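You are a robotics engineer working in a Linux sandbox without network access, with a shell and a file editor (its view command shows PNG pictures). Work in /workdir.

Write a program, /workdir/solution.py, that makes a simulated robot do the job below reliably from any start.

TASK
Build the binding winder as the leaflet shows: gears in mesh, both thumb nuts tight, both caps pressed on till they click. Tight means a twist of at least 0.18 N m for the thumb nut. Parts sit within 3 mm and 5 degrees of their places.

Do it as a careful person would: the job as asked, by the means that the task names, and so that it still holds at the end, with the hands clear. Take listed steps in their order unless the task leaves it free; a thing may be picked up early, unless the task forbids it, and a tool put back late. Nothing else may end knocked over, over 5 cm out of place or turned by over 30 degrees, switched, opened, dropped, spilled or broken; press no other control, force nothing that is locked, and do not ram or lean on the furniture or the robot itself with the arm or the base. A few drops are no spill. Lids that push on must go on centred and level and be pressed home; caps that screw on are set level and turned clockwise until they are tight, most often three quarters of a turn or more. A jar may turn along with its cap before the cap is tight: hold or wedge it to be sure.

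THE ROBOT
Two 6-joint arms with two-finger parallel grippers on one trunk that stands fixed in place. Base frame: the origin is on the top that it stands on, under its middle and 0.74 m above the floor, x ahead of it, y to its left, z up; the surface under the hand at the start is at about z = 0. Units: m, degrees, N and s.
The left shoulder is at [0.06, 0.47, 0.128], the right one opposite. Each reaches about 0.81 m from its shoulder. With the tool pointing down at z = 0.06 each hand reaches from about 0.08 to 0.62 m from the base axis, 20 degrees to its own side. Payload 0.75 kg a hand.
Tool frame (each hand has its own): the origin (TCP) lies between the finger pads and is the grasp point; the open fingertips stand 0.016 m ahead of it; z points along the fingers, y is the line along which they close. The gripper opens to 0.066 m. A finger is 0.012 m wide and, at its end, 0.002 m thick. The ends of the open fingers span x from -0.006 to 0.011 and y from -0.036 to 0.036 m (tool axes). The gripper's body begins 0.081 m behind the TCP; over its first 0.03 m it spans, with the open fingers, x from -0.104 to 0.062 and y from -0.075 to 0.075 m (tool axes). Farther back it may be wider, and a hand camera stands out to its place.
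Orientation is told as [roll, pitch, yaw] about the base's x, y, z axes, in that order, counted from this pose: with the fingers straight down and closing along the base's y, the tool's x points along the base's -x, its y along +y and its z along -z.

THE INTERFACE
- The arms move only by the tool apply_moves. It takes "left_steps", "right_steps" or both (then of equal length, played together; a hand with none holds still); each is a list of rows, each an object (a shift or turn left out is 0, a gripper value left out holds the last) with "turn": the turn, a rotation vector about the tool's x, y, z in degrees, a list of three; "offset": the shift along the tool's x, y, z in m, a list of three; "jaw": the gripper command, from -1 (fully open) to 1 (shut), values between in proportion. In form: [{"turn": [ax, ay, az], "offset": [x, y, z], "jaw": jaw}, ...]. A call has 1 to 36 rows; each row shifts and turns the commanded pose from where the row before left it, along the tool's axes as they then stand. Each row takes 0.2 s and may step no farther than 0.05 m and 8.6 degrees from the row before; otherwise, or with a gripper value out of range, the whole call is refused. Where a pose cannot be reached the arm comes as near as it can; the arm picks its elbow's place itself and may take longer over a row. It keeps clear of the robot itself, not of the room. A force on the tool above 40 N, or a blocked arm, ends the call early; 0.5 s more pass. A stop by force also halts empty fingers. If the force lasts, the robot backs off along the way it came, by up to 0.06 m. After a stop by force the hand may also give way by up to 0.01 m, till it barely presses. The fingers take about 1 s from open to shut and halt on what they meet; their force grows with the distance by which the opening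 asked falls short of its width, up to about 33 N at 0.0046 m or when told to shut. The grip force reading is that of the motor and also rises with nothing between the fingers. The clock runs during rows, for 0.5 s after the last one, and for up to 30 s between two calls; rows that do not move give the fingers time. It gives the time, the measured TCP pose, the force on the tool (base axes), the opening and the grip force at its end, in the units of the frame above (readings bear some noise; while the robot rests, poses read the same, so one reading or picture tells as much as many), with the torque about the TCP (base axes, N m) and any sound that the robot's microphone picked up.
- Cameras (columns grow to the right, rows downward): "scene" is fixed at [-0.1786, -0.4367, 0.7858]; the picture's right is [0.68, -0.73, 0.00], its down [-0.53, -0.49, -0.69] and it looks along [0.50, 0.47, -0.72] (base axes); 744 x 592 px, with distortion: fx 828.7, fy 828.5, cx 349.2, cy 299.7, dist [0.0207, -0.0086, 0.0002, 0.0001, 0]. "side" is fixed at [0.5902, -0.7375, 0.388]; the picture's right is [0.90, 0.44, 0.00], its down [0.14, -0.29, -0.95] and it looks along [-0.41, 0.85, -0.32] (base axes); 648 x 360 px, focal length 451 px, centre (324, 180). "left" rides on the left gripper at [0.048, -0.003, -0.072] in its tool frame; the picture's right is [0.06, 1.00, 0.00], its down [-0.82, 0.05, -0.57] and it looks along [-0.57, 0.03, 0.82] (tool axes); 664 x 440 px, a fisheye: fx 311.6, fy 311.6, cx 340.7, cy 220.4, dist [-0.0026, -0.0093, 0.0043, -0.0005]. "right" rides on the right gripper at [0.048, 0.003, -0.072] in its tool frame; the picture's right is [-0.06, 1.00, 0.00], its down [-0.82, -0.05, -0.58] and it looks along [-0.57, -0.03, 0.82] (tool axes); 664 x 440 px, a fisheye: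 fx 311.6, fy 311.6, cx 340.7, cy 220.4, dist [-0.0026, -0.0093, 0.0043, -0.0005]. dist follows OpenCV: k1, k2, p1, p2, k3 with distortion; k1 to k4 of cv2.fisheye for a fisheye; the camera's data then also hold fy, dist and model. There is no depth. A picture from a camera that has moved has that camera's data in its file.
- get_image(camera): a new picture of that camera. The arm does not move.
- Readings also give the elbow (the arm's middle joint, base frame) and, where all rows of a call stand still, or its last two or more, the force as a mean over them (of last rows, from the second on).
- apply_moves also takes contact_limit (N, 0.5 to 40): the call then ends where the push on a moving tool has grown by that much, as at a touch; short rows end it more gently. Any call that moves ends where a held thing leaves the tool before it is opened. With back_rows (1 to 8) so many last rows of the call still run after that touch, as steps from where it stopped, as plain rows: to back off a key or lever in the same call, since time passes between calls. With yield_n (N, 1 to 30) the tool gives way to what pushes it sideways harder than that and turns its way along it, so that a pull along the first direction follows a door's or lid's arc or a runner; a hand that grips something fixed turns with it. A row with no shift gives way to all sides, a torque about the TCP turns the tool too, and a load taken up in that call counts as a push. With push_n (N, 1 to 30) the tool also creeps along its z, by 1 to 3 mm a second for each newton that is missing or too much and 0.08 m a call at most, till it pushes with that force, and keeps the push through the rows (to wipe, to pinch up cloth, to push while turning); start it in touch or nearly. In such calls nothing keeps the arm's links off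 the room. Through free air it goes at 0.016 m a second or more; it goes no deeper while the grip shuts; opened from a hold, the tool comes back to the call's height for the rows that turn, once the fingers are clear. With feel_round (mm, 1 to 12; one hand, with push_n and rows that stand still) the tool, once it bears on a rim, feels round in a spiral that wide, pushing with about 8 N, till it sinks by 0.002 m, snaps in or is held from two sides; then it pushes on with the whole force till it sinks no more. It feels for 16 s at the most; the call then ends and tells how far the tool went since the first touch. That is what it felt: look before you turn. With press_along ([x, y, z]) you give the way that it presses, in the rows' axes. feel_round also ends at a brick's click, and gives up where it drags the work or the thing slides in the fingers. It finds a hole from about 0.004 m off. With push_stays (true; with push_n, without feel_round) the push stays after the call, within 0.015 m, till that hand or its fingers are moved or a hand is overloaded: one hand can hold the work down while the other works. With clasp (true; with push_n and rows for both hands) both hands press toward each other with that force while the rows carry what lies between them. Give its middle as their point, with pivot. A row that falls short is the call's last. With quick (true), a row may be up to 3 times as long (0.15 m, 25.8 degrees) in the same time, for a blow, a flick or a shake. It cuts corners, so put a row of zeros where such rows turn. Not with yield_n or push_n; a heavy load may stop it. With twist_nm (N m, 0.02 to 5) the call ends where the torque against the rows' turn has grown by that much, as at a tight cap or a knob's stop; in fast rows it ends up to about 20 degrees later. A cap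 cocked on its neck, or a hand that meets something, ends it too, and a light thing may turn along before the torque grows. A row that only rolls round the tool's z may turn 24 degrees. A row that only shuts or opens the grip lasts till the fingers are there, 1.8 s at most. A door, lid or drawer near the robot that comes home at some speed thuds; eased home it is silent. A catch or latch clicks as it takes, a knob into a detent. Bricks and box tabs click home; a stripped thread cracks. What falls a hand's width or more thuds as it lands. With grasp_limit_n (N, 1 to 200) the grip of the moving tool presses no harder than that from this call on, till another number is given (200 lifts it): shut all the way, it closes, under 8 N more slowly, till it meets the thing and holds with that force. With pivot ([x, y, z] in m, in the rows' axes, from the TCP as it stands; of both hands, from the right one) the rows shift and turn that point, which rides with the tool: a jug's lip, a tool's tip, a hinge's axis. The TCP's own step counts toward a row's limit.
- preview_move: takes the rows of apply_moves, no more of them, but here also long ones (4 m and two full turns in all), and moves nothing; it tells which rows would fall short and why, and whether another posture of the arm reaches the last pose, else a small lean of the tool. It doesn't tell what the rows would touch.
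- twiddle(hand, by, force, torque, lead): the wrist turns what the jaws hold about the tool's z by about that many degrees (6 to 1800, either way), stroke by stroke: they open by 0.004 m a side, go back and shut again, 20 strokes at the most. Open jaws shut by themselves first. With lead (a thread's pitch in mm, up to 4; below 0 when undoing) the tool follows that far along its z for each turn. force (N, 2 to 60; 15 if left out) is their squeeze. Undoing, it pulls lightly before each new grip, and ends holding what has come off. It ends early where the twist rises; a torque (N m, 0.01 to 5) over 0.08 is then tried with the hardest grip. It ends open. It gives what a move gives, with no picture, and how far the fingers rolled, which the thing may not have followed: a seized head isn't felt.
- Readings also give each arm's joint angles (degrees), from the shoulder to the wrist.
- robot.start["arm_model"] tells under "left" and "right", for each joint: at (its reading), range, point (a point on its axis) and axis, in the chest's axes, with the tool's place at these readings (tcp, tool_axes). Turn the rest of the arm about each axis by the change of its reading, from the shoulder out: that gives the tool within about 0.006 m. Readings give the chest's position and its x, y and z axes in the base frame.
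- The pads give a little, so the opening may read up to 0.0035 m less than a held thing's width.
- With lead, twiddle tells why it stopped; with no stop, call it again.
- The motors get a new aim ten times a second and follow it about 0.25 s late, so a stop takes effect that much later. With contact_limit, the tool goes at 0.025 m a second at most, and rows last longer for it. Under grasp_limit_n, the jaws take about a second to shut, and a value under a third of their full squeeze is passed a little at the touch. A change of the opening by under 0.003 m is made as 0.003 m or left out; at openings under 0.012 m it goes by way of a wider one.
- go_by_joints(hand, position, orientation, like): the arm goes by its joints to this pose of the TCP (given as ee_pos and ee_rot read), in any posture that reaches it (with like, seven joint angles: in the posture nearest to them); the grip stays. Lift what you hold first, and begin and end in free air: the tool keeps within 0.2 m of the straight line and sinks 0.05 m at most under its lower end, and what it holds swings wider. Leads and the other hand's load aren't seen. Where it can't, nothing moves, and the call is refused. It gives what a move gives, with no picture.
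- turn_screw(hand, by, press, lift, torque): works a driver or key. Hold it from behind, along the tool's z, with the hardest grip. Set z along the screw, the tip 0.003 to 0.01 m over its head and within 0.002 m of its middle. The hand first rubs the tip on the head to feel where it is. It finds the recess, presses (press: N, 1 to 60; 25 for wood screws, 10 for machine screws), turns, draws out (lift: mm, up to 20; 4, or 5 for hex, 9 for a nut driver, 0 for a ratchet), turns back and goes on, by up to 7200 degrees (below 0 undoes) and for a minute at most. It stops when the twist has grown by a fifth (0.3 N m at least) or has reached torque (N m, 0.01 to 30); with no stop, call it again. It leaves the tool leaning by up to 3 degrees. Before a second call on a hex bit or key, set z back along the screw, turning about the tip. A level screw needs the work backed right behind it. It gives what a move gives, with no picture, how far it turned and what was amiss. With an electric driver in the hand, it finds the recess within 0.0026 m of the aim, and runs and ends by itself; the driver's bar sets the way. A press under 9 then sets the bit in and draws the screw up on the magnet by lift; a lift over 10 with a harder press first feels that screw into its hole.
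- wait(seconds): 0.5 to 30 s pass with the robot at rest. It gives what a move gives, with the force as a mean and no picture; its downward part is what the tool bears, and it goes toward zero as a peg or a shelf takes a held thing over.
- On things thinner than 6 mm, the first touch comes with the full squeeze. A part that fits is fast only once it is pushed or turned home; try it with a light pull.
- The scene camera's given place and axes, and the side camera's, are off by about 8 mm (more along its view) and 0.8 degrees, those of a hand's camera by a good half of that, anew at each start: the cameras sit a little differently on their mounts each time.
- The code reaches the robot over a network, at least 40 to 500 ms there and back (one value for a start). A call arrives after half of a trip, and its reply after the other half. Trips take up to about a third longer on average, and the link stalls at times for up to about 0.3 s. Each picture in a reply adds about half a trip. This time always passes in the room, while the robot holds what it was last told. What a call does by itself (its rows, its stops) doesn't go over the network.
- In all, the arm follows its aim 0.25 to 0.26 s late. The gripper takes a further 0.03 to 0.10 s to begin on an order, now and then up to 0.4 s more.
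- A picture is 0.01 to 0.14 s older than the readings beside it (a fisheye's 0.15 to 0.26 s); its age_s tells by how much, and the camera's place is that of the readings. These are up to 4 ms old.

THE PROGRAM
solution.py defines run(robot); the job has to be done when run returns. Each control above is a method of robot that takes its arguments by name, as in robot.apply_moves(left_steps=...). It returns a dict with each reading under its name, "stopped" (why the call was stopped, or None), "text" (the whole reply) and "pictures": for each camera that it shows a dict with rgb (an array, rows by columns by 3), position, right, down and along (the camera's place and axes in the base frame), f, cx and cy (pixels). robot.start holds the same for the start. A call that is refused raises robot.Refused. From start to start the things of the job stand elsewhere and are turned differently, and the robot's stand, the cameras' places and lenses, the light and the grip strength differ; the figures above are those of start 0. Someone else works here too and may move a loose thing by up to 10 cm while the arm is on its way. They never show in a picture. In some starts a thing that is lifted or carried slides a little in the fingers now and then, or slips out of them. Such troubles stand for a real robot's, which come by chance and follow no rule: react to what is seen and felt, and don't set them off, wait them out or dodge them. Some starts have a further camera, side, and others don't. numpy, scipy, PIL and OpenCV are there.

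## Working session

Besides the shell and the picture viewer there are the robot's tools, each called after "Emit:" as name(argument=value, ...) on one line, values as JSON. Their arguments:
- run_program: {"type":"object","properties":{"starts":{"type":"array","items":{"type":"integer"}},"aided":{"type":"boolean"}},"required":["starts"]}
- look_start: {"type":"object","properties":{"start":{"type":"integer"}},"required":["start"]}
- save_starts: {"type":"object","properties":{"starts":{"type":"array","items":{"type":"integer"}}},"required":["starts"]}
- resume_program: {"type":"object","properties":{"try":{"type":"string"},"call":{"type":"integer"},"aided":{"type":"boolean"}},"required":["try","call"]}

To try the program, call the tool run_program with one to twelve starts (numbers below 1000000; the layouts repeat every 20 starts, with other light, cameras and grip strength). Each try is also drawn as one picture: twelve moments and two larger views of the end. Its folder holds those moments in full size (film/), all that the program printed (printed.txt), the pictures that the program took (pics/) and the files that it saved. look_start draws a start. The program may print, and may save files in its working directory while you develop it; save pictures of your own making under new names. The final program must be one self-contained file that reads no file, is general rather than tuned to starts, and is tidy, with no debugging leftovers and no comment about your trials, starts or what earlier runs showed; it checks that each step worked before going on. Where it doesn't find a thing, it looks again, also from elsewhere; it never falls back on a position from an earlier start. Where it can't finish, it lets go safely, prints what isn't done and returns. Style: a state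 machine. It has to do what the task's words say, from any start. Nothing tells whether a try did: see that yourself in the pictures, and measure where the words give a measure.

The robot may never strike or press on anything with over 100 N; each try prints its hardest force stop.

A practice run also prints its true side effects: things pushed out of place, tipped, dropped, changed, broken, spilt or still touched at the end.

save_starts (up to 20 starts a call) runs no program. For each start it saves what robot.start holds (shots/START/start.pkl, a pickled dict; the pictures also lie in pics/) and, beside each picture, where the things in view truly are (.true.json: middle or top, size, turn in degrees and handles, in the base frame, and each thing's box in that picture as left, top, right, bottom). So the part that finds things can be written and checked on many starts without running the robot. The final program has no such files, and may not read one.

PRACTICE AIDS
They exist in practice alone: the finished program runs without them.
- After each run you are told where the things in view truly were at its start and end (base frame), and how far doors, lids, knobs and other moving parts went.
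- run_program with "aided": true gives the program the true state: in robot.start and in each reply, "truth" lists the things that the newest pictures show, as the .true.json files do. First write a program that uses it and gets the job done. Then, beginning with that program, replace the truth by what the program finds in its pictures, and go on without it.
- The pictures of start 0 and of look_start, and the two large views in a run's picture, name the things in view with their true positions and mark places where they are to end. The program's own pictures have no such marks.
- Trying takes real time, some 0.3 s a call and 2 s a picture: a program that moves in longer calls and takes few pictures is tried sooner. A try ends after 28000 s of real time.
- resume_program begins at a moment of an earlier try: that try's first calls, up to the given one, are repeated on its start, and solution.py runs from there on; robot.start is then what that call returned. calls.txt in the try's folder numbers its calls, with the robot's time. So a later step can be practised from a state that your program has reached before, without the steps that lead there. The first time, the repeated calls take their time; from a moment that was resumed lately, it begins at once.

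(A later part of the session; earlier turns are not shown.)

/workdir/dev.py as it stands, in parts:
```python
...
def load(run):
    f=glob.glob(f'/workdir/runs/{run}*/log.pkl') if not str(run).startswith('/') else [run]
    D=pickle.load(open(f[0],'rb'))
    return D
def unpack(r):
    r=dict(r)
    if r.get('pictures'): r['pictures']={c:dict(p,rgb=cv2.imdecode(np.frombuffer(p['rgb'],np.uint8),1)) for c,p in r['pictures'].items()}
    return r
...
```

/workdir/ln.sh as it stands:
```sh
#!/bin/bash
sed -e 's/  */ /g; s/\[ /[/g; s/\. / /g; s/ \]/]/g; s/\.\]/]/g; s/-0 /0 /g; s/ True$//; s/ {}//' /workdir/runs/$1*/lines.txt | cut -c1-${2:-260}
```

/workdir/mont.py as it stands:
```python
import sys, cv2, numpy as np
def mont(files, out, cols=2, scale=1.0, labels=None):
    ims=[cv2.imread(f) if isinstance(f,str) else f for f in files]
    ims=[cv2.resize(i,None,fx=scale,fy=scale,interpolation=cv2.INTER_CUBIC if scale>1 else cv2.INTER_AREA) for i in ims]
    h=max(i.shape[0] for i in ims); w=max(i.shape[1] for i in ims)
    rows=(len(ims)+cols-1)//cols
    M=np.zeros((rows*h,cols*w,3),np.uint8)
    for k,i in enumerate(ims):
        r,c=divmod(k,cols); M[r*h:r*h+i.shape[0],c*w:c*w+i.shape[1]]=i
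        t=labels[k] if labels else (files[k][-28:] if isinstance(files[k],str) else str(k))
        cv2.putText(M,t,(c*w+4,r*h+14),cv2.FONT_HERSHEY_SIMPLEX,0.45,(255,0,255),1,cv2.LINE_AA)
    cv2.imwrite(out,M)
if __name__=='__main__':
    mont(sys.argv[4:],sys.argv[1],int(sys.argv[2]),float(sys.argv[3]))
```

```bash
cd /workdir; cat dv/mock.py; ./ln.sh 011_start22 150 | head -120
```

```text
from dev import *
import traceback
D=load('006');st=unpack(D['log'][0][2]);V=len(sys.argv)>2;OUT=[]
def say(*w):
    s=' '.join(('%.1f'%x if isinstance(x,float) else str(np.round(x,1)) if isinstance(x,np.ndarray) else str(x)) for x in w)
    if V:print(s)
    if w[0] in('left','right'):OUT.append('%s%.0f%s'%(w[0][0],w[3],'' if w[1] else '>'))
    if w[0] in('TROUBLE','  shunned:','no view'):OUT.append('['+s+']')
for _f in sorted(glob.glob('/workdir/src/[2-9]*.py')): exec(compile(open(_f).read(),_f,'exec'))
def truths(k):
    T={}
    for c in('left','right','side','scene'):
        try:
            for t in json.load(open(f'shots/{k}/pics/000_{c}.true.json'))['things']:T[t['name'],tuple(t['centre'])]=t
        except FileNotFoundError: pass
    return list(T.values())
def truth_pose(p,T):
    ts=sorted([t for t in T if t['name']=={'reel':'binding reel'}.get(p.name,p.name)],key=lambda t:t['centre'][1])
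    if not ts:return upright((.36,-.2,.012))
    t=ts[-1 if p.seat[1]>0 else 0];c=np.array(t['centre']);yaw=(t['yaw']+90*(p.name=='bridge plate'))*DEG
    if len(ts)==1 and p.name=='thumb nut' and p.seat[1]<0:c=np.array([.38,-.03,.02])
    ax=Y*-1 if c[0]<.25 and abs(c[1])<.4 else Y if c[0]>.48 else -X
    R=turn(ax*t['tilt']*DEG)@turn(UP*yaw)
    return pose(R,c-R@np.array([.02*(p.name=='crank'),0,t['size'][2]/2]))
class Mock:
    class Refused(Exception):pass
    start=st
    def __init__(s):s.C={h:readpose(st,h) for h in('left','right')};s.gap={h:.066 for h in s.C};s.clock=0;s.turns=0;s.calls=0
    def reply(s,**k):
        r=dict(stopped=None,clock=s.clock)
        for h,C in s.C.items():
            r[h+'_ee_pos']=C[:3,3];r[h+'_ee_rot']=Rotation.from_matrix(C[:3,:3]@FINGERS_DOWN).as_euler('xyz',degrees=True);r[h+'_finger_gap']=s.gap[h];r[h+'_torque']=[0,0,.35*(s.turns>2190)];r[h+'_wrist_force']=[0,0,0]
        return {**r,**k}
    def wait(s,seconds):return s.reply()
    def preview_move(s,**k):return {}
    def apply_moves(s,twist_nm=None,**k):
        (h,rows),=k.items();h=h[:-6];assert len(rows)<=36;s.clock+=.2*len(rows)+.8;s.calls+=1
        for row in rows:
            t=np.array(row.get('turn',[0,0,0]));o=row.get('offset',[0,0,0]);assert norm(np.array(o,float))<.05 and (norm(t)<8.6 or not any(t[:2]) and abs(t[2])<24),row
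            s.C[h]=s.C[h]@pose(turn(t*DEG),o)
            if 'jaw' in row:s.gap[h]=s.job.part.width-.001 if row['jaw']==1 else .033*(1-row['jaw'])
            if twist_nm:
                s.turns+=t[2]
                if s.turns>2190:return s.reply(stopped='torque')
        p=s.job.part
        if isinstance(p,Nut) and p.carrier in s.job.worker.arms:s.turns=0
        if isinstance(p,Cap) and p.carrier in s.job.worker.arms and p.over_seat(s.job.scene.base) and (s.C[h]@p.local)[2,3]<.012+p.seat[2]+.001:return s.reply(heard='snap')
        return s.reply()
class FV:oriented=True;pose=np.eye(4)
for k in eval(sys.argv[1]):
    T=truths(k);R=Mock();J=R.job=Job(R);S=J.scene;OUT.clear();t0=time.time()
    def look(a):
        R.clock+=.5;R.calls+=1
        for th,n,z in((S.board,'grey project board',0),(S.base,'winder base',.012)):
            t=[t for t in T if t['name']==n][0];th.put(upright((*t['centre'][:2],z),(t['yaw']+90)*DEG))
        a.calibration.sightings.append(0);S.base_seen=True;return FV
    J.worker.look=look
    for a in J.worker.arms:a.find_mount=lambda p:1;a.calibration.rebase=lambda c:0;a.sag*=0;a.LEAD=a.LEAD*0
    F=J.finder;F.find=lambda p,v:p.put(truth_pose(p,T));F.vote=F.follow=F.follow_held=lambda *a:True;F.showing=lambda v,T:v
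    def seated(p,v):
        if p.fastened:p.put(S.base.pose@shift(p.seat),S.base)
        return True
    F.follow_seated=seated
    try:J.run()
    except Exception:print(traceback.format_exc()[-900:])
    print(k,' '.join(OUT),'clock %.0f calls %d cpu %.0f'%(R.clock,R.calls,time.time()-t0),flush=True)
0 == survey None 0.0
32 vote base [8 0.4]
32 candidate [280.1 -226.8 12] 0.1 0.86 0.86 4
32 candidate [280.2 -227.2 11.9] 0.1 0.86 0.85 4
32 candidate [280.3 -226.8 11.9] 0.1 0.82 0.86 4
32 vote large gear [5.4 8.4 5.6 4 3.4 3.3]
32 candidate [180.1 325.1 8.5] 15.8 0.91 0.87 1
32 candidate [180.2 325.1 9] 15.7 0.91 0.88 1
32 candidate [180 325 8] 15.9 0.90 0.87 1
32 candidate [216.5 416 12] 0.0 0.81 0.76 1
32 candidate [216.7 414.8 14.3] 3.6 0.72 0.76 1
32 candidate [216.8 413.7 15.9] 6.1 0.65 0.76 1
32 vote small gear [2.9 6.6 4]
32 candidate [449.7 45.8 23.9] 0.1 0.75 0.76 3
32 candidate [449.5 45.8 22.7] 6.6 0.73 0.77 3
32 candidate [445.6 57.4 36.4] 19.7 0.61 0.39 2
32 candidate [449.6 46.4 22.6] 2.3 0.87 0.82 3
32 candidate [449.2 46.1 23.7] 0.1 0.78 0.83 3
32 candidate [448.3 43.2 27.5] 13.1 0.67 0.62 3
32 vote bridge plate [13.6 0]
32 candidate [407.7 -149 12] 0.0 0.94 0.90 2
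32 candidate [408 -148.3 12] 0.0 0.96 0.90 2
32 candidate [408.1 -149.1 12] 0.0 0.97 0.90 2
32 candidate [401.2 179.3 12] 0.0 0.85 0.83 5
32 candidate [400.8 180.4 12] 0.0 0.77 0.81 4
32 candidate [215.7 391.9 18.7] 18.7 0.56 0.39 1
32 candidate [401 179.6 12] 0.0 0.98 0.85 5
32 candidate [352.1 310.7 12] 0.0 0.92 0.86 1
32 candidate [351.9 311.1 12] 0.0 0.82 0.86 1
32 candidate [398.2 -302.8 12] 0.0 0.90 0.85 2
32 candidate [396.4 -302.2 14] 1.1 0.89 0.88 2
32 candidate [393.2 -298.7 19.6] 10.8 0.64 0.50 2
32 candidate [397.4 -302.5 15.1] 1.7 0.90 0.82 2
32 candidate [397.6 -302.5 12.1] 0.0 0.86 0.85 2
32 candidate [398.1 -301.6 19] 4.3 0.81 0.85 2
32 candidate [499.5 -139.7 12] 0.0 0.94 0.91 4
32 candidate [497.5 -136.6 14.2] 9.1 0.88 0.90 4
32 candidate [496 -133.6 16.4] 14.1 0.86 0.88 4
32 candidate [472.5 259.9 11.9] 0.0 0.97 0.88 1
32 candidate [472.6 259.7 11.9] 0.0 0.93 0.88 1
32 == choose None 42.2
32 == plan large gear 42.2
32 right True lean 0.0 at [280.2 -226.9 12] 0.0 yaw 54.2 44.7
34 == pick large gear 42.2
37 follow 0.87 1.0 283 [-0.2 0.1 0 0.1 0.1 -0.1]
39 follow 0.86 1.0 230 [0 0 0 0 0 -0.1]
40 grip 18.8
42 held 0.85 0.82 p1.0 [0.1 0 0.1] [-0.6 -0.3 -0.7]
42 vote large gear [5.6 3.2 2 2 2.3 2.5]
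42 == mount large gear 61.8
45 held 0.90 0.85 p1.0 [-0.2 -0.2 -0.1] [0.1 0.1 -0.4]
47 held 0.87 0.82 p1.0 [0 0 0.1] [0.1 0 -0.1]
54 aimed [-0.3 -0.2 0 0 -0.5 24.4]
56 lower 2.7 3.2 2.7 [-0.8 -1 5.3]
57 lower 2.7 5.7 2.8 [-7.4 -11.3 1.9]
57 gate 22.2 [1 -0.4 0 3.9 7.6 22]
59 held 0.87 0.82 p1.0 [0 0.2 0.2] [0.1 0 0]
60 aimed [-0.2 0 0.1 -0.2 0.3 25.3]
61 gate 22.2 [-0.7 0.2 0 -0.6 -0.9 19.4]
62 lower 19.4 7.0 12.4 [8.3 14.5 -1]
63 lower 12.4 7.0 7.1 [-1.2 -1.6 2]
64 lower 7.1 7.0 1.7 [0.4 0.6 2.7]
65 lower 1.7 2.2 1.1 [1 0.5 3.1]
66 lower 1.1 4.1 -0.3 [1.1 1.4 6.2]
66 seated [0.3 0.1 0 0.2 -0.3 -0.3] False
68 == check large gear 103.1
69 on pin 0.83 0.40 p1.0
69 check [0.1 0 -0.2 0.2 -0.4 -0] False
69 == choose large gear 103.1
69 == plan middle gear 103.1
69 left True lean 25.0 at [180 325 7.8] 15.9 yaw -37.0 -101.4
72 == pick middle gear 108.9
75 follow 0.93 1.0 147 [-0.1 -0.2 -0.1 0.1 0.1 0.6]
77 follow 0.92 0.8 127 [0.2 0 0 0 -0.2 -0.4]
80 grip 18.2
82 held 0.87 0.82 p0.8 [0.3 0 -0.1] [-0.3 0.1 -0.1]
82 == mount middle gear 122.9
85 base 0.95 195 [0 0.1 -0.5]
85 held 0.85 0.80 p1.0 [-0.3 0 -0.2] [0 0.1 -0]
85 vote large gear [0 0 0 0 0 0]
87 held 0.86 0.81 p1.0 [0.1 0 0] [0 0 0]
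87 aimed [0.4 0 -0.2 0.2 -0.6 29.8]
88 gate 28.2 [0.9 0.2 -0.2 -0.1 0 23.9]
89 lower 9.9 7.0 0.6 [10.6 -14.1 -1]
90 meshing [0.2 0.2 0.2 0.2 0 11.1]
91 lower 4.1 4.6 0.9 [7.9 -9.5 0.5]
92 lower 0.9 1.4 -1.0 [-3 4.6 2.3]
92 gate 10.0 [0.1 -0.1 0.1 0 0.3 6]
93 lower 6.0 6.5 0.1 [4.1 -6.1 5.6]
93 seated [-0.1 0 -0.1 0.1 0.1 0.1] False
95 == check middle gear 145.9
96 on pin 0.85 0.85 0.21 p1.0
96 check [-0.2 0 0.1 0.1 0 0.6] False
96 == choose middle gear 145.9
96 == plan small gear 145.9
96 left True lean 15.0 at [216.5 416 12] 0.0 yaw -23.1 -60.8
98 == pick small gear 145.9
101 base 0.00 0 [0 0 0]
101 follow 0.86 0.9 207 [0 -0.1 0.1 -0.1 -0.5 0.1]
103 base 0.00 0 [0 0 0]
103 follow 0.80 0.8 170 [-0.1 0.1 0 -0.1 0.1 0]
111 grip 18.8
113 base 0.00 0 [0 0 0]
113 held 0.81 0.77 p0.6 [0 -0.1 -0.1] [0.1 0 -0.1]
113 vote small gear [6 1.8 2]
113 == mount small gear 171.4
116 held 0.81 0.77 p0.7 [0 0.4 -0] [0.2 0 -0.1]
118 held 0.81 0.76 p0.7 [0.1 0 0.1] [0 0 -0.1]
125 aimed [0.2 -0.5 0.2 0.5 -0.5 22.8]
127 lower 2.2 2.7 1.2 [0.5 1.2 3.6]
128 lower 1.2 1.7 0.2 [0.2 -0.6 3.6]
128 gate 22.2 [0.1 0 0.1 0.7 -0.3 19.4]
129 lower 5.4 5.9 1.3 [0.4 0.2 3.4]
130 lower 1.3 1.8 1.0 [-0.1 0.3 2.3]
131 lower 1.0 4.0 -1.9 [-0.5 1.1 2.1]
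132 meshing [0.2 -0.2 -0.2 1.2 -0.2 13.8]
133 lower 6.8 7.0 1.5 [-0.3 0 4.1]
134 lower 1.5 2.0 1.1 [-0.4 -0.1 2.1]
135 lower 1.1 4.1 -2.2 [0.5 -2.4 3.3]
135 gate 10.0 [0 -0.1 -0.2 0.5 -0.2 4.8]
```

```bash
cd /workdir; for r in 012_start0 013_start0; do echo "#### $r"; sed -n '/^def exp(R)/,$p' runs/$r/solution.py | head -70 | cut -c1-260; done; ./ln.sh 011_start22 150 | sed -n 120,330p | grep -v "candidate" | head -150 | cut -c1-120
```

```text
#### 012_start0
def exp(R): Job(R).run()
def run(robot):
    global RR
    RR=R=Rec(robot)
    try: exp(R)
    except Exception: say(traceback.format_exc());print('CRASH',traceback.format_exc()[-300:])
    open('lines.txt','w').write('\n'.join(LINES));R.save()
def exp(R):
    arm=Arm(R,'left')
    arm.go(arm.sweep(arm.tool,hand_at(.305,.05,.14,-55)))
    def step(d,rows=2,tail=1,tag=''):
        d=np.array(d)*DEG
        aims=arm.aim+d*np.linspace(0,1,rows+1)[1:,None]
        arm.play(arm.rows(aims)+[{}]*tail);arm.aim=aims[-1]
        say(tag,np.round((arm.aim-arm.q)/DEG*100),np.round((arm.q-q0)/DEG*100),np.round((arm.tool-T0)[:3,3]/MM,1).tolist())
    q0=arm.q;T0=arm.tool
    for k in range(6): step([0]*6,tag='zero')
    for k in range(3): arm.pause();say('wait',np.round((arm.q-q0)/DEG*100))
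    for k in range(2): step([0]*6,rows=12,tag='zero12')
    for s in(1,-1):
        for k in range(10): step([0,0,0,0,.12*s,0],tag='pitch')
    for s in(1,-1):
        for k in range(8): step([0,0,0,.12*s,0,0],tag='twist')
    for s in(1,-1,1,-1): step([0,0,0,0,.9*s,0],rows=10,tag='slow')
    for k in range(4): step([0]*6,rows=1,tail=0,tag='zero1')
#### 013_start0
def exp(R): Job(R).run()
def run(robot):
    global RR
    RR=R=Rec(robot)
    try: exp(R)
    except Exception: say(traceback.format_exc());print('CRASH',traceback.format_exc()[-300:])
    open('lines.txt','w').write('\n'.join(LINES));R.save()
def exp(R):
    arm=Arm(R,'left')
    arm.go(arm.sweep(arm.tool,hand_at(.305,.05,.14,-55)))
    def step(d,rows=1,tail=1):
        d=np.array(d)*DEG
        aims=arm.aim+d*np.linspace(0,1,rows+1)[1:,None]
        q=arm.q;arm.play(arm.rows(aims)+[{}]*tail);arm.aim=aims[-1]
        return (arm.q-q)/DEG
    def series(tag,j,steps,rows=1):
        out=[];oth=[]
        for s in steps:
            dq=step(np.eye(6)[j]*s,rows);out.append('%d/%d'%(dq[j]*100,(arm.aim-arm.q)[j]/DEG*100));oth.append(np.abs(dq))
        say(tag,j,' '.join(out),np.round(np.mean(oth,0)*100))
    series('ramp',0,[.04]*9+[-.04]*12)
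    series('ramp',2,[.12]*11+[-.12]*14)
    series('ramp',1,[.15]*8+[-.15]*16)
    for j in(4,3):
        series('fast',j,[1.5,-1.5]*4)
        series('fast',j,[.8,-.8]*4)
        series('3row',j,[2,-2]*3,3)
    series('fast',0,[.4,-.4]*3)
    series('fast',2,[1.5,-1.5]*3)
    series('fast',1,[2.2,-2.2]*3)
135 gate 10.0 [0 -0.1 -0.2 0.5 -0.2 4.8]
136 lower 4.8 5.3 1.1 [1.4 -1.1 1.8]
137 lower 1.1 1.6 0.4 [0.2 0.6 5.7]
137 seated [0 0.1 -0.2 0.5 -0.2 0.4] False
139 == check small gear 212.8
140 on pin 0.83 0.50 0.82 p0.9
140 check [-0.1 -0.2 -0.6 0 -0.2 2.1] False
140 == plan small gear 212.8
140 left True lean 0.0 at [309.2 98.1 32.1] 0.2 yaw -61.1 -60.5
142 == pick small gear 212.8
145 follow 0.80 1.0 194 [-0.1 0.2 -0.1 -0.2 0.1 -0]
147 follow 0.81 1.0 170 [-0.1 -0.1 -0.1 -0.1 0 -0.5]
148 grip 18.8
150 held 0.82 0.77 p1.0 [0 -0.1 -0.2] [-0.6 0.2 0.1]
150 vote small gear [5.8 1.6 1.8]
150 == mount small gear 223.1
153 held 0.79 0.75 p1.0 [0 0 1] [-0.1 0 0]
155 held 0.78 0.74 p1.0 [0 0 0] [0 0 0]
162 aimed [-0.2 0.1 -0.3 0.1 -0.9 26.2]
164 lower 1.8 2.3 0.4 [6 -8.8 -1.7]
164 gate 22.2 [-0.1 0 -0.1 -0.1 0 19.6]
165 lower 5.6 6.1 0.1 [-0.1 0.1 2.3]
166 meshing [-0.1 0.1 -0.1 -0.2 -0.4 13.3]
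167 lower 6.3 6.8 0.5 [0 -0.1 3.5]
167 gate 10.0 [-0.1 0.1 -0.1 0 -1.1 7.5]
168 lower 7.5 7.0 1.4 [-0.5 0.9 3.9]
169 lower 1.4 1.9 0.7 [-0.7 -0.1 6.4]
170 lower 0.7 1.2 0.6 [0 0.2 6.5]
170 seated [0 0.1 0 -0.1 -0.9 0.6] False
172 == check small gear 254.6
173 on pin 0.78 0.33 0.76 p1.0
173 check [0 -0.1 0.6 -0.2 -0.3 2.2] False
173 == plan small gear 254.6
173 left True lean 0.0 at [309.3 98.3 32.2] 0.1 yaw -60.5 -61.1
175 == pick small gear 254.6
178 follow 0.79 1.0 194 [0 0 0 0 0.1 0]
180 follow 0.82 1.0 169 [-0.2 -0.1 -0.1 0 -0.1 -0.6]
184 grip 18.8
186 held 0.77 0.80 p1.0 [0.1 0.2 0.3] [-0.5 0 1.3]
186 vote small gear [6.3 2.3 2.2]
186 == mount small gear 269.5
189 held 0.84 0.80 p1.0 [0 0 0] [0 0 0]
191 held 0.85 0.80 p1.0 [0 0 0] [0 0 0]
192 aimed [-0.1 0 -0.1 -0.1 -0.1 25.2]
193 gate 22.2 [0.5 0.3 0 -0.3 0.5 18.9]
194 lower 4.9 5.4 0.5 [6.5 -8 -1.1]
195 meshing [0.1 -0.1 0.1 -0.3 -0.1 12]
196 lower 5.0 5.5 -0.7 [0.1 -1 3.1]
196 gate 10.0 [-0.2 -0.2 0 -0.2 0.1 6.3]
197 lower 6.3 6.8 0.7 [1.6 -2.6 6.5]
198 lower 0.7 1.2 0.7 [-6.2 9.3 1.7]
199 lower 0.7 3.7 0.5 [0.3 0 13.1]
199 seated [-0.2 -0.2 0 0.3 -0.8 0.5] False
201 == check small gear 291.4
202 on pin 0.75 0.37 0.69 p1.0
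202 check [-0.1 -0.1 0.7 -0.1 -0.2 2.4] False
202 == plan small gear 291.4
202 left True lean 0.0 at [309.3 98.4 32.4] 0.1 yaw -60.1 -60.8
204 == pick small gear 291.4
207 follow 0.82 1.0 194 [0.1 0 0 0 0.1 0]
209 follow 0.75 1.0 167 [-0.2 -0.1 -0.1 0 -0.1 -0.6]
210 grip 18.8
212 held 0.80 0.78 p1.0 [0.1 -0.1 -2.4] [-0.2 0.5 0.2]
212 vote small gear [5.9 1.3 1.5]
212 == mount small gear 300.8
215 held 0.81 0.78 p1.0 [0 -0.1 -0.1] [0 0 0.2]
217 held 0.86 0.83 p1.0 [0 0.2 -0.1] [0 0 0.2]
221 aimed [0 -0.3 0.2 0 -0.7 25.6]
223 lower 2.5 3.0 -1.5 [-0.2 -0.4 3.6]
223 gate 22.2 [0.2 0.2 0.3 0 -0.7 17.7]
224 lower 3.7 4.2 -1.0 [0.5 0.2 3.2]
225 meshing [0 0.1 0.1 0 -0.6 12.9]
226 lower 5.9 6.4 0.1 [-0.5 0.6 3]
226 gate 10.0 [0.2 0.2 0.2 0 -0.5 7.1]
227 lower 7.1 7.0 1.4 [-0.6 0.8 8]
228 lower 1.4 1.9 1.0 [4 -4.5 -2.3]
229 lower 1.0 4.0 0.8 [-0.7 1.1 12.8]
230 lower 0.8 6.3 0.8 [-0.6 1.4 15.7]
230 seated [-0.1 0 0.2 -0.2 -0.3 0.8] False
232 == check small gear 330.4
233 on pin 0.77 0.38 0.65 p1.0
233 check [-0.1 -0.2 0.6 -0.2 -0.1 2.2] False
233 == plan small gear 330.4
233 left True lean 0.0 at [309.5 98.2 32.2] 0.2 yaw -59.9 -60.4
235 == pick small gear 330.4
238 follow 0.78 1.0 194 [0 0.1 0 -0.1 0 0]
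240 follow 0.80 1.0 168 [-0.2 0 -0.2 0 -0.1 -0.5]
241 grip 18.5
243 held 0.84 0.78 p1.0 [-0.1 0.2 1.3] [-0.1 0.2 0.1]
243 vote small gear [5.5 1.6 1.5]
243 == mount small gear 340.0
246 held 0.89 0.85 p1.0 [0 -0.1 -0.1] [-0.1 0.1 0.1]
248 held 0.90 0.85 p1.0 [0 0.1 0] [0 0 0.1]
254 aimed [0 0 0.1 -0.2 -0.5 24]
255 gate 22.2 [0.6 0.2 0 -0.2 0.2 18.7]
256 lower 4.7 5.2 0.3 [4.7 -7.3 -0.4]
257 meshing [-0.2 0.1 0 0.4 -0.7 11.6]
258 lower 4.6 5.1 -2.0 [-0.4 0.1 3.3]
258 gate 10.0 [0 0.1 -0.1 0 -0.3 5]
259 lower 5.0 5.5 0.7 [0.7 -0.4 9.7]
260 lower 0.7 1.2 0.6 [-6.3 9.9 3.9]
261 lower 0.6 3.6 0.6 [-1.5 1.4 15.1]
261 seated [-0.2 -0.1 0.2 0.3 -0.5 0.6] False
263 == check small gear 369.8
264 on pin 0.79 0.32 0.78 p1.0
264 check [0 0 1 -0.1 -0.1 2] False
264 == plan small gear 369.8
264 left True lean 0.0 at [309.1 98.2 32] 0.0 yaw -58.9 -59.9
266 == pick small gear 369.8
269 follow 0.81 1.0 195 [0 0.1 0 -0.1 0.1 0.1]
271 follow 0.82 1.0 171 [-0.1 -0.1 -0.1 0 -0.1 -0.5]
278 grip 18.8
280 held 0.84 0.82 p1.0 [-0.3 0.1 0.1] [0.4 0.4 0.2]
280 vote small gear [6.7 1.2 1.8]
280 == mount small gear 388.1
283 held 0.87 0.84 p1.0 [0 -0.2 0] [-0.1 0 0.3]
285 held 0.91 0.86 p1.0 [0 0.2 0] [0 0 0.2]
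286 aimed [0 0.2 -0.6 0.3 0.2 25.6]
287 gate 22.2 [0.7 0.6 -0.7 -0.9 1 19.4]
288 lower 5.4 5.9 0.5 [5.5 -8.9 -1.7]
289 meshing [-0.2 0.1 0.1 -0.8 0.6 13.2]
290 lower 6.2 6.7 0.2 [-0.3 -1.1 2.3]
290 gate 10.0 [-0.1 0.1 0.2 -0.7 0.5 7.2]
291 lower 7.2 7.0 1.4 [0.9 0 5.4]
292 lower 1.4 1.9 1.2 [-2.7 2.6 5.9]
293 lower 1.2 4.2 0.6 [0 0.6 11.6]
294 lower 0.6 6.1 0.6 [-3.5 5.5 14.5]
294 seated [-0.2 -0.1 0.2 -0.1 -0.5 0.6] False
296 == check small gear 411.7
297 on pin 0.74 0.35 0.73 p1.0
297 check [0.2 -0.1 1.5 -0.2 -0.1 2] False
297 == plan small gear 411.7
297 left True lean 0.0 at [309.3 98.2 32] 0.3 yaw -58.8 -60.3
299 == pick small gear 411.7
302 follow 0.75 1.0 194 [-0.1 0.1 -0.1 -0.1 0 0]
304 follow 0.82 1.0 173 [-0.2 0 -0.2 0 -0.2 -0.6]
308 grip 18.5
310 held 0.81 0.79 p1.0 [0 -0.3 -0.1] [-1 -0.7 0.2]
310 vote small gear [6.3 1.9 1.7]
310 == mount small gear 425.3
313 held 0.80 0.79 p1.0 [0 -0.2 -0] [-0.1 0 0.2]
315 held 0.84 0.79 p1.0 [0 0.1 0.1] [0 0 0.1]
322 aimed [-0.3 -0.3 -0.1 1.1 -1 24]
323 gate 22.2 [0.3 0.1 -0.2 -0.2 0.1 18.6]
324 lower 4.6 5.1 -2.1 [1.2 -1.6 3.6]
325 meshing [0.1 0 -0.2 -0.3 0.4 12.9]
326 lower 5.9 6.4 -0.7 [1.4 -3.7 3.2]
326 gate 10.0 [0 -0.2 -0.2 -0.2 0.3 6.3]
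327 lower 6.3 6.8 0.8 [1.4 -2.2 8.9]
328 lower 0.8 1.3 0.8 [-2.9 4.3 -0.1]
```

```bash
cd /workdir; ./ln.sh 013_start0 330; python3 - <<'E'
import pickle
D=pickle.load(open('runs/013_start0/log.pkl','rb'))
print(D['log'][3][2]['text'][:900])
E
```

```text
22 ramp 0 0/16 10/10 5/8 0/12 3/12 0/16 0/20 1/23 0/27 5/18 1/13 0/9 1/4 -1/1 0/-2 0/-7 2/-13 0/-17 0/-21 0/-25 -1/-28 [2 3 5 1 6 4]
47 ramp 2 12/8 6/13 21/3 -1/17 16/13 0/25 19/17 39/-9 3/0 -5/17 3/26 7/6 0/-5 -1/-15 -1/-25 -4/-33 -6/-39 -22/-28 -14/-26 -9/-28 -42/1 -3/-7 5/-24 -32/-3 -7/-8 [2 3 12 3 10 4]
71 ramp 1 1/10 4/20 -5/40 28/26 2/39 10/43 18/39 9/45 0/30 3/12 -1/-1 1/-18 0/-32 2/-50 -1/-63 -2/-76 0/-90 -6/-99 -5/-108 -12/-111 -2/-123 -11/-127 -12/-130 -6/-138 [1 6 6 2 10 1]
79 fast 4 130/5 -139/-4 148/-3 -111/-41 98/10 -106/-33 130/-13 -125/-37 [2 7 7 10 124 4]
87 fast 4 32/9 -41/-29 69/-18 -24/-74 1/4 -54/-21 33/24 1/-56 [2 3 5 4 32 3]
93 3row 4 101/41 -103/-54 131/13 -137/-48 95/55 -99/-45 [2 3 9 5 112 9]
101 fast 3 148/19 -121/-9 110/29 -120/0 110/40 -102/-6 102/40 -101/-7 [2 4 7 115 16 6]
109 fast 3 40/32 -30/-16 40/22 -70/13 52/40 -20/-19 0/60 -20/1 [2 3 6 34 10 4]
115 3row 3 160/41 -138/-19 137/42 -140/-16 161/21 -191/13 [2 1 5 155 21 5]
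121 fast 0 27/0 -16/-22 9/7 -1/-31 0/9 0/-30 [9 4 6 0 3 11]
127 fast 2 146/16 -105/-28 106/14 -108/-26 110/13 -140/3 [3 4 119 2 14 5]
133 fast 1 127/62 -29/-128 6/85 -17/-117 56/46 -49/-123 [2 48 10 3 16 4]
clock: 6.3
left_ee_pos: [0.304, 0.0512, 0.1374]
left_ee_rot: [0.2, 0.6, -55.0]
left_wrist_force: [0.3, -0.1, 1.6]
left_torque: [0.16, 0.14, 0.03]
left_finger_gap: 0.0661
left_gripper_force: 0.0
left_joint angles: [59.9, 26.9, 0.0, 69.2, -0.2, 84.7, 4.8]
left_elbow: [0.1549, 0.3068, 0.369]
right_ee_pos: [0.3388, -0.2438, 0.2284]
right_ee_rot: [-0.5, 0.7, 0.3]
right_wrist_force: [-0.9, -0.9, -0.4]
right_torque: [0.03, -0.05, 0.02]
right_finger_gap: 0.0661
right_gripper_force: 0.0
right_joint angles: [39.0, 0.5, 0.0, 89.4, 0.1, 91.0, 38.7]
right_elbow: [0.1078, -0.4311, 0.4269]
left joints allow a turn about the tool's z of: [180.0, -170.0]
chest position: [-0.0001, 0.0, 0.128]
chest axes: [[1.0, 0.0, 0.0], [0.0, 1.0, 0.0], [0.0, 0.0, 1.0]]
```

```bash
cd /workdir; for s in 23 24 25; do echo "## $s"; ./ln.sh 011_start$s 100 | grep -E "stroke|pull|== fasten|check \[" | sed 's/^[0-9]* pull \([-0-9.]*\) .*/p\1/; s/ False / F /' | paste -sd'|' | sed 's/|p/ /g; s/|\([0-9]*\) == fasten/\n\1 fasten/g' | cut -c1-1500; done
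```

```text
## 23

## 24
80 check [0.1 0 0 0 -0.3 -0] False|118 check [0.4 -0.1 -0.6 0.2 -0.4 0.5] False|153 check [0 0.1 -0.3 -0.2 0.3 0.2] False|200 check [-0.2 -2 -0.1 -0.5 0.2 -1.1] False
## 25
```

```bash
cd /workdir; for s in 22 27 30; do echo "## $s"; ./ln.sh 011_start$s 100 | grep -E "stroke|pull|== fasten" | sed 's/^[0-9]* pull \([-0-9.]*\) .*/p\1/; s/ False / F /' | paste -sd'|' | sed 's/|p/ /g; s/|\([0-9]*\) == fasten/\n\1 fasten/g' | cut -c1-1300; done; for s in 22 23 24 25 27 30; do tail -n 2 runs/011_start$s/printed.txt | cut -c1-200; done
```

```text
## 22
446 == fasten thumb nut 625.4|456 stroke 318.1 2.4 4.9 24.9 F [1.1 -0.4 1]|465 stroke 319.4 1.5 5.0 24.1 F [0.1 0.5 0.2]|474 stroke 319.5 0.6 6.1 23.8 F [-0.6 0 -1.6]|481 stroke 319.8 0.0 -1.7 23.8 F [-0.6 0.3 -1.1]|491 stroke 318.5 0.0 -1.8 24.9 F [-2.1 -0.5 0.4]|498 stroke 319.4 0.0 4.7 24.1 F [-1.3 2.1 -2.1]|508 stroke 249.8 0.0 -16.5 24.9 True [-0.6 0.7 1] 16.9 20.5 21.0 20.6 15.2 11.5 9.5 6.6 5.5 11.1 13.3 12.7 14.7 15.3 18.3|529 stroke 2.4 0.0 -11.2 25.2 True [1.2 -0.3 0.9] 17.3 29.5 30.9
569 fasten thumb nut 886.7|576 stroke 320.2 4.7 -0.7 24.1 F [0.7 -0.9 -2.2]|587 stroke 319.8 3.8 10.9 24.1 F [0.5 -0.7 -2.1]|594 stroke 319.9 2.9 9.3 24.9 F [0 0 -0.6]|598 stroke 319.6 2.0 3.4 24.9 F [-0.3 0 -1.9]|605 stroke 319.0 1.1 9.4 24.9 F [0.6 -0.2 -2.5]|611 stroke 319.6 0.2 0.8 25.2 F [-1.4 0.2 0]|619 stroke 253.9 0.0 -17.0 24.9 True [2.1 2.1 -1.4] 8.8 20.4 23.2 17.6 16.5 18.3 13.4 18.2 23.5 22.4 22.3 20.2 7.7 12.4 20.7|644 stroke 10.4 0.0 -20.1 24.9 True [-1.5 -0.9 -1.4] 10.9 5.1 15.8 25.1 28.1
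652 fasten thumb nut 1062.9|666 stroke 13.9 4.0 -19.0 24.9 True [-1.4 0.4 2.5] 6.1 17.8 20.9 21.8 22.7 24.5 28.1
## 27
267 == fasten thumb nut 489.2|275 stroke 318.5 5.6 6.8 24.8 F [-0.3 -0.6 -1.9]|283 stroke 319.3 4.7 3.8 25.2 F [-0.7 0.7 0.9]|290 stroke 319.7 3.9 3.5 25.2 F [0 -0.4 -1.6]|294 stroke 319.8 3.0 0.6 25.2 F [0 -0.5 -1.9]|299 stroke 319.8 2.1 2.8 24.8 F [0 -1 -1.8]|303 stroke 319.4 1.2 8.1 24.5 F [-0.1 0 -1.7]|309 stroke 253.6 0.5 -17.1 24.5 True [-0.5 0.2 -1.3] 11.5 12.5 14.5 21.5 28.4 19.8 24.8 25.6
372 fasten thumb nut 722.6|386 stroke 318.7 0.0 -2.2 24.8 F [-0.8 0.4 2.3]
## 30
307 == fasten thumb nut 452.7|314 stroke 319.7 4.7 7.3 25.1 F [-0.6 0.8 -0.8]|318 stroke 319.2 3.8 5.4 23.9 F [-1.2 -0.1 -2.6]|326 stroke 319.4 2.9 5.3 24.7 F [-4.2 -0.9 -0.2]|331 stroke 319.7 2.0 4.6 25.1 F [-3.8 2.2 -0.3]|341 stroke 318.6 1.1 7.2 25.1 F [-4.5 0.3 -0.6]|351 stroke 319.6 0.2 6.0 25.1 F [-3.8 3 -1.7]|360 stroke 269.3 0.0 -18.0 25.1 True [-6.4 -1.9 -1] 18.4 20.4 21.8 19.6 17.3 22.3 27.9 24.3
The winder is built.
calls {'apply_moves': (591, 2670), 'preview_move': (84, 51), 'get_image': (128, 223), 'wait': (4, 5)} cpu 49
Not done: large gear, middle gear, small gear, bridge plate, thumb nut, thumb nut, reel, crank, crank cap, reel cap
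calls {'apply_moves': (132, 367), 'preview_move': (47, 26), 'get_image': (56, 95), 'wait': (18, 25)} cpu 21
Not done: thumb nut, thumb nut, reel, crank, crank cap, reel cap
calls {'apply_moves': (172, 639), 'preview_move': (86, 60), 'get_image': (71, 144), 'wait': (18, 33)} cpu 29
Not done: large gear, middle gear, small gear, bridge plate, thumb nut, thumb nut, reel, crank, crank cap, reel cap
calls {'apply_moves': (71, 276), 'preview_move': (88, 85), 'get_image': (56, 112), 'wait': (18, 21)} cpu 43
Not done: thumb nut, reel, crank, crank cap, reel cap
calls {'apply_moves': (335, 1515), 'preview_move': (84, 82), 'get_image': (92, 191), 'wait': (16, 26)} cpu 42
Not done: thumb nut, thumb nut, reel, crank, crank cap, reel cap
calls {'apply_moves': (436, 1831), 'preview_move': (169, 90), 'get_image': (178, 313), 'wait': (18, 28)} cpu 123
```

```bash
cd /workdir; cat > t.py <<'E'
from dev import *
D=load('011_start22')
for i in (440,520,540,800):
    for k in range(i,0,-1):
        T=[t for t in D['log'][k][2].get('truth') or [] if t['name']=='thumb nut']
        if T: print(k,T);break
for i in (508,529): print(D['log'][i][2]['stopped'])
E
python3 t.py | cut -c1-900; ls runs/011_start22 | head -20
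```

```text
440 [{'name': 'thumb nut', 'centre': [0.396, 0.183, 0.02], 'size': [0.026, 0.026, 0.016], 'yaw': 164.0, 'tilt': 0, 'foot_top_z': [0.012, 0.028]}, {'name': 'thumb nut', 'centre': [0.304, -0.074, 0.082], 'size': [0.026, 0.026, 0.016], 'yaw': 168.0, 'tilt': 4, 'foot_top_z': [0.073, 0.091]}]
520 [{'name': 'thumb nut', 'centre': [0.396, 0.183, 0.02], 'size': [0.026, 0.026, 0.016], 'yaw': 164.0, 'tilt': 0, 'foot_top_z': [0.012, 0.028]}, {'name': 'thumb nut', 'centre': [0.299, -0.075, 0.068], 'size': [0.026, 0.026, 0.016], 'yaw': 151.0, 'tilt': 0, 'foot_top_z': [0.06, 0.076]}]
540 [{'name': 'thumb nut', 'centre': [0.396, 0.183, 0.02], 'size': [0.026, 0.026, 0.016], 'yaw': 164.0, 'tilt': 0, 'foot_top_z': [0.012, 0.028]}, {'name': 'thumb nut', 'centre': [0.299, -0.075, 0.068], 'size': [0.026, 0.026, 0.016], 'yaw': 149.0, 'tilt': 0, 'foot_top_z': [0.06, 0.076]}]
800 [{'name': 'thumb nut', 'centre': [0.302, 0.175, 0.068], 'size': [0.026, 0.026, 0.016], 'yaw': 128.0, 'tilt': 0, 'foot_top_z': [0.06, 0.076]}, {'name': 'thumb nut', 'centre': [0.299, -0.075, 0.068], 'size': [0.026, 0.026, 0.016], 'yaw': 150.0, 'tilt': 0, 'foot_top_z': [0.06, 0.076]}]
stopped in row 15 (right hand): the torque grew by the amount asked; the commanded pose is now the measured one
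stopped in row 3 (right hand): the torque grew by the amount asked; the commanded pose is now the measured one
calls.txt
film
film.png
lines.txt
log.pkl
pics
printed.txt
solution.py
```

```bash
cd /workdir; python3 - <<'E'
import json
for k in range(20):
    T={}
    for c in('left','right','side','scene'):
        try:
            for t in json.load(open(f'shots/{k}/pics/000_{c}.true.json'))['things']:T[t['name']]=t
        except FileNotFoundError: pass
    if k==0: print(list(T))
    print(k,[(n[:8],t['centre'],t['size'],t['yaw']) for n,t in T.items() if 'leaf' in n or 'board' in n])
E
```

```text
['large gear', 'small gear', 'middle gear', 'bridge plate', 'crank', 'binding reel', 'thumb nut', 'crank cap', 'reel cap', 'winder base', 'grey project board', 'turned star flag', 'turned holly flag', 'turned deer flag', 'winder leaflet']
0 [('grey pro', [0.35, 0.05, 0.012], [0.76, 0.32, 0.024], -90.0), ('winder l', [0.629, 0.033, 0.133], [0.42, 0.193, 0.265], -91.0)]
1 [('grey pro', [0.35, 0.1, 0.012], [0.76, 0.32, 0.024], -90.0), ('winder l', [0.625, 0.1, 0.133], [0.42, 0.193, 0.265], -90.0)]
2 [('grey pro', [0.35, 0.05, 0.012], [0.76, 0.32, 0.024], -90.0), ('winder l', [0.625, 0.05, 0.133], [0.42, 0.193, 0.265], -90.0)]
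3 [('grey pro', [0.35, 0.05, 0.012], [0.76, 0.32, 0.024], -90.0), ('winder l', [0.625, 0.05, 0.133], [0.42, 0.193, 0.265], -90.0)]
4 [('grey pro', [0.35, 0.05, 0.012], [0.76, 0.32, 0.024], -90.0), ('winder l', [0.623, 0.056, 0.133], [0.42, 0.193, 0.265], -90.0)]
5 [('grey pro', [0.35, 0.05, 0.012], [0.76, 0.32, 0.024], -90.0), ('winder l', [0.631, 0.053, 0.133], [0.42, 0.193, 0.265], -90.0)]
6 [('grey pro', [0.35, 0.05, 0.012], [0.76, 0.32, 0.024], -90.0), ('winder l', [0.627, 0.031, 0.133], [0.42, 0.193, 0.265], -89.0)]
7 [('grey pro', [0.35, 0.05, 0.012], [0.76, 0.32, 0.024], -90.0), ('winder l', [0.625, 0.05, 0.133], [0.42, 0.193, 0.265], -90.0)]
8 [('grey pro', [0.35, 0.05, 0.012], [0.76, 0.32, 0.024], -90.0), ('winder l', [0.625, 0.032, 0.133], [0.42, 0.193, 0.265], -90.0)]
9 [('grey pro', [0.35, 0.05, 0.012], [0.76, 0.32, 0.024], -90.0), ('winder l', [0.625, 0.05, 0.133], [0.42, 0.193, 0.265], -90.0)]
10 [('grey pro', [0.35, 0.1, 0.012], [0.76, 0.32, 0.024], -90.0), ('winder l', [0.628, 0.111, 0.133], [0.42, 0.193, 0.265], -89.0)]
11 [('grey pro', [0.35, 0.05, 0.012], [0.76, 0.32, 0.024], -90.0), ('winder l', [0.629, 0.045, 0.133], [0.42, 0.193, 0.265], -91.0)]
12 [('grey pro', [0.35, 0.05, 0.012], [0.76, 0.32, 0.024], -90.0), ('winder l', [0.625, 0.05, 0.133], [0.42, 0.193, 0.265], -90.0)]
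13 [('grey pro', [0.35, 0.05, 0.012], [0.76, 0.32, 0.024], -90.0), ('winder l', [0.629, 0.028, 0.133], [0.42, 0.193, 0.265], -89.0)]
14 [('grey pro', [0.35, 0.05, 0.012], [0.76, 0.32, 0.024], -90.0), ('winder l', [0.625, 0.05, 0.133], [0.42, 0.193, 0.265], -90.0)]
15 [('grey pro', [0.35, 0.05, 0.012], [0.76, 0.32, 0.024], -90.0), ('winder l', [0.625, 0.05, 0.133], [0.42, 0.193, 0.265], -90.0)]
16 [('grey pro', [0.35, 0.05, 0.012], [0.76, 0.32, 0.024], -90.0), ('winder l', [0.623, 0.026, 0.133], [0.42, 0.193, 0.265], -90.0)]
17 [('grey pro', [0.35, 0.05, 0.012], [0.76, 0.32, 0.024], -90.0), ('winder l', [0.625, 0.05, 0.133], [0.42, 0.193, 0.265], -90.0)]
18 [('grey pro', [0.35, 0.05, 0.012], [0.76, 0.32, 0.024], -90.0), ('winder l', [0.63, 0.012, 0.133], [0.42, 0.193, 0.265], -89.0)]
19 [('grey pro', [0.35, 0.05, 0.012], [0.76, 0.32, 0.024], -90.0), ('winder l', [0.625, 0.05, 0.133], [0.42, 0.193, 0.265], -90.0)]
```

View /workdir/start0/pics/000_scene.png

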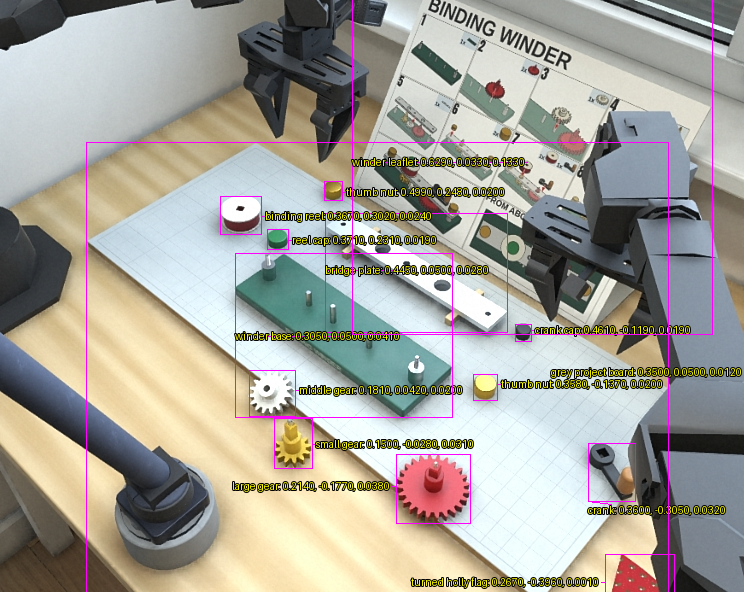

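```bash
cd /workdir; cat > t.py <<'E'
from dev import *
D=load('011_start30');ims=[]
for i,(n,kw,r) in enumerate(D['log']):
    if n=='get_image' and kw['camera']=='left' and len(ims)<6: ims.append(cv2.resize(unpack(r)['pictures']['left']['rgb'][...,::-1],None,fx=.62,fy=.62,interpolation=cv2.INTER_AREA))
cv2.imwrite('o.png',np.vstack([np.hstack(ims[:3]),np.hstack(ims[3:])]))
E
python3 t.py; ./ln.sh 011_start30 100 | grep -v candidate | head -12
```

```text
0 == survey None 0.0
32 TROUBLE the board and the base were not seen well enough
32 == recover None 45.8
34 == survey None 48.2
66 vote base [10.2 0.5]
66 vote large gear [4.8 2.9 2.2 3.3 6 8.1]
66 vote small gear [7.1 3.3 3]
66 vote bridge plate [14.1 0]
66 == choose None 95.9
66 == plan large gear 95.9
66 left True lean 0.0 at [159.5 80.4 6.9] 10.6 yaw -67.2 -59.4
68 left True lean 0.0 at [159.5 80.4 6.9] 10.6 yaw -97.2 -89.4
```

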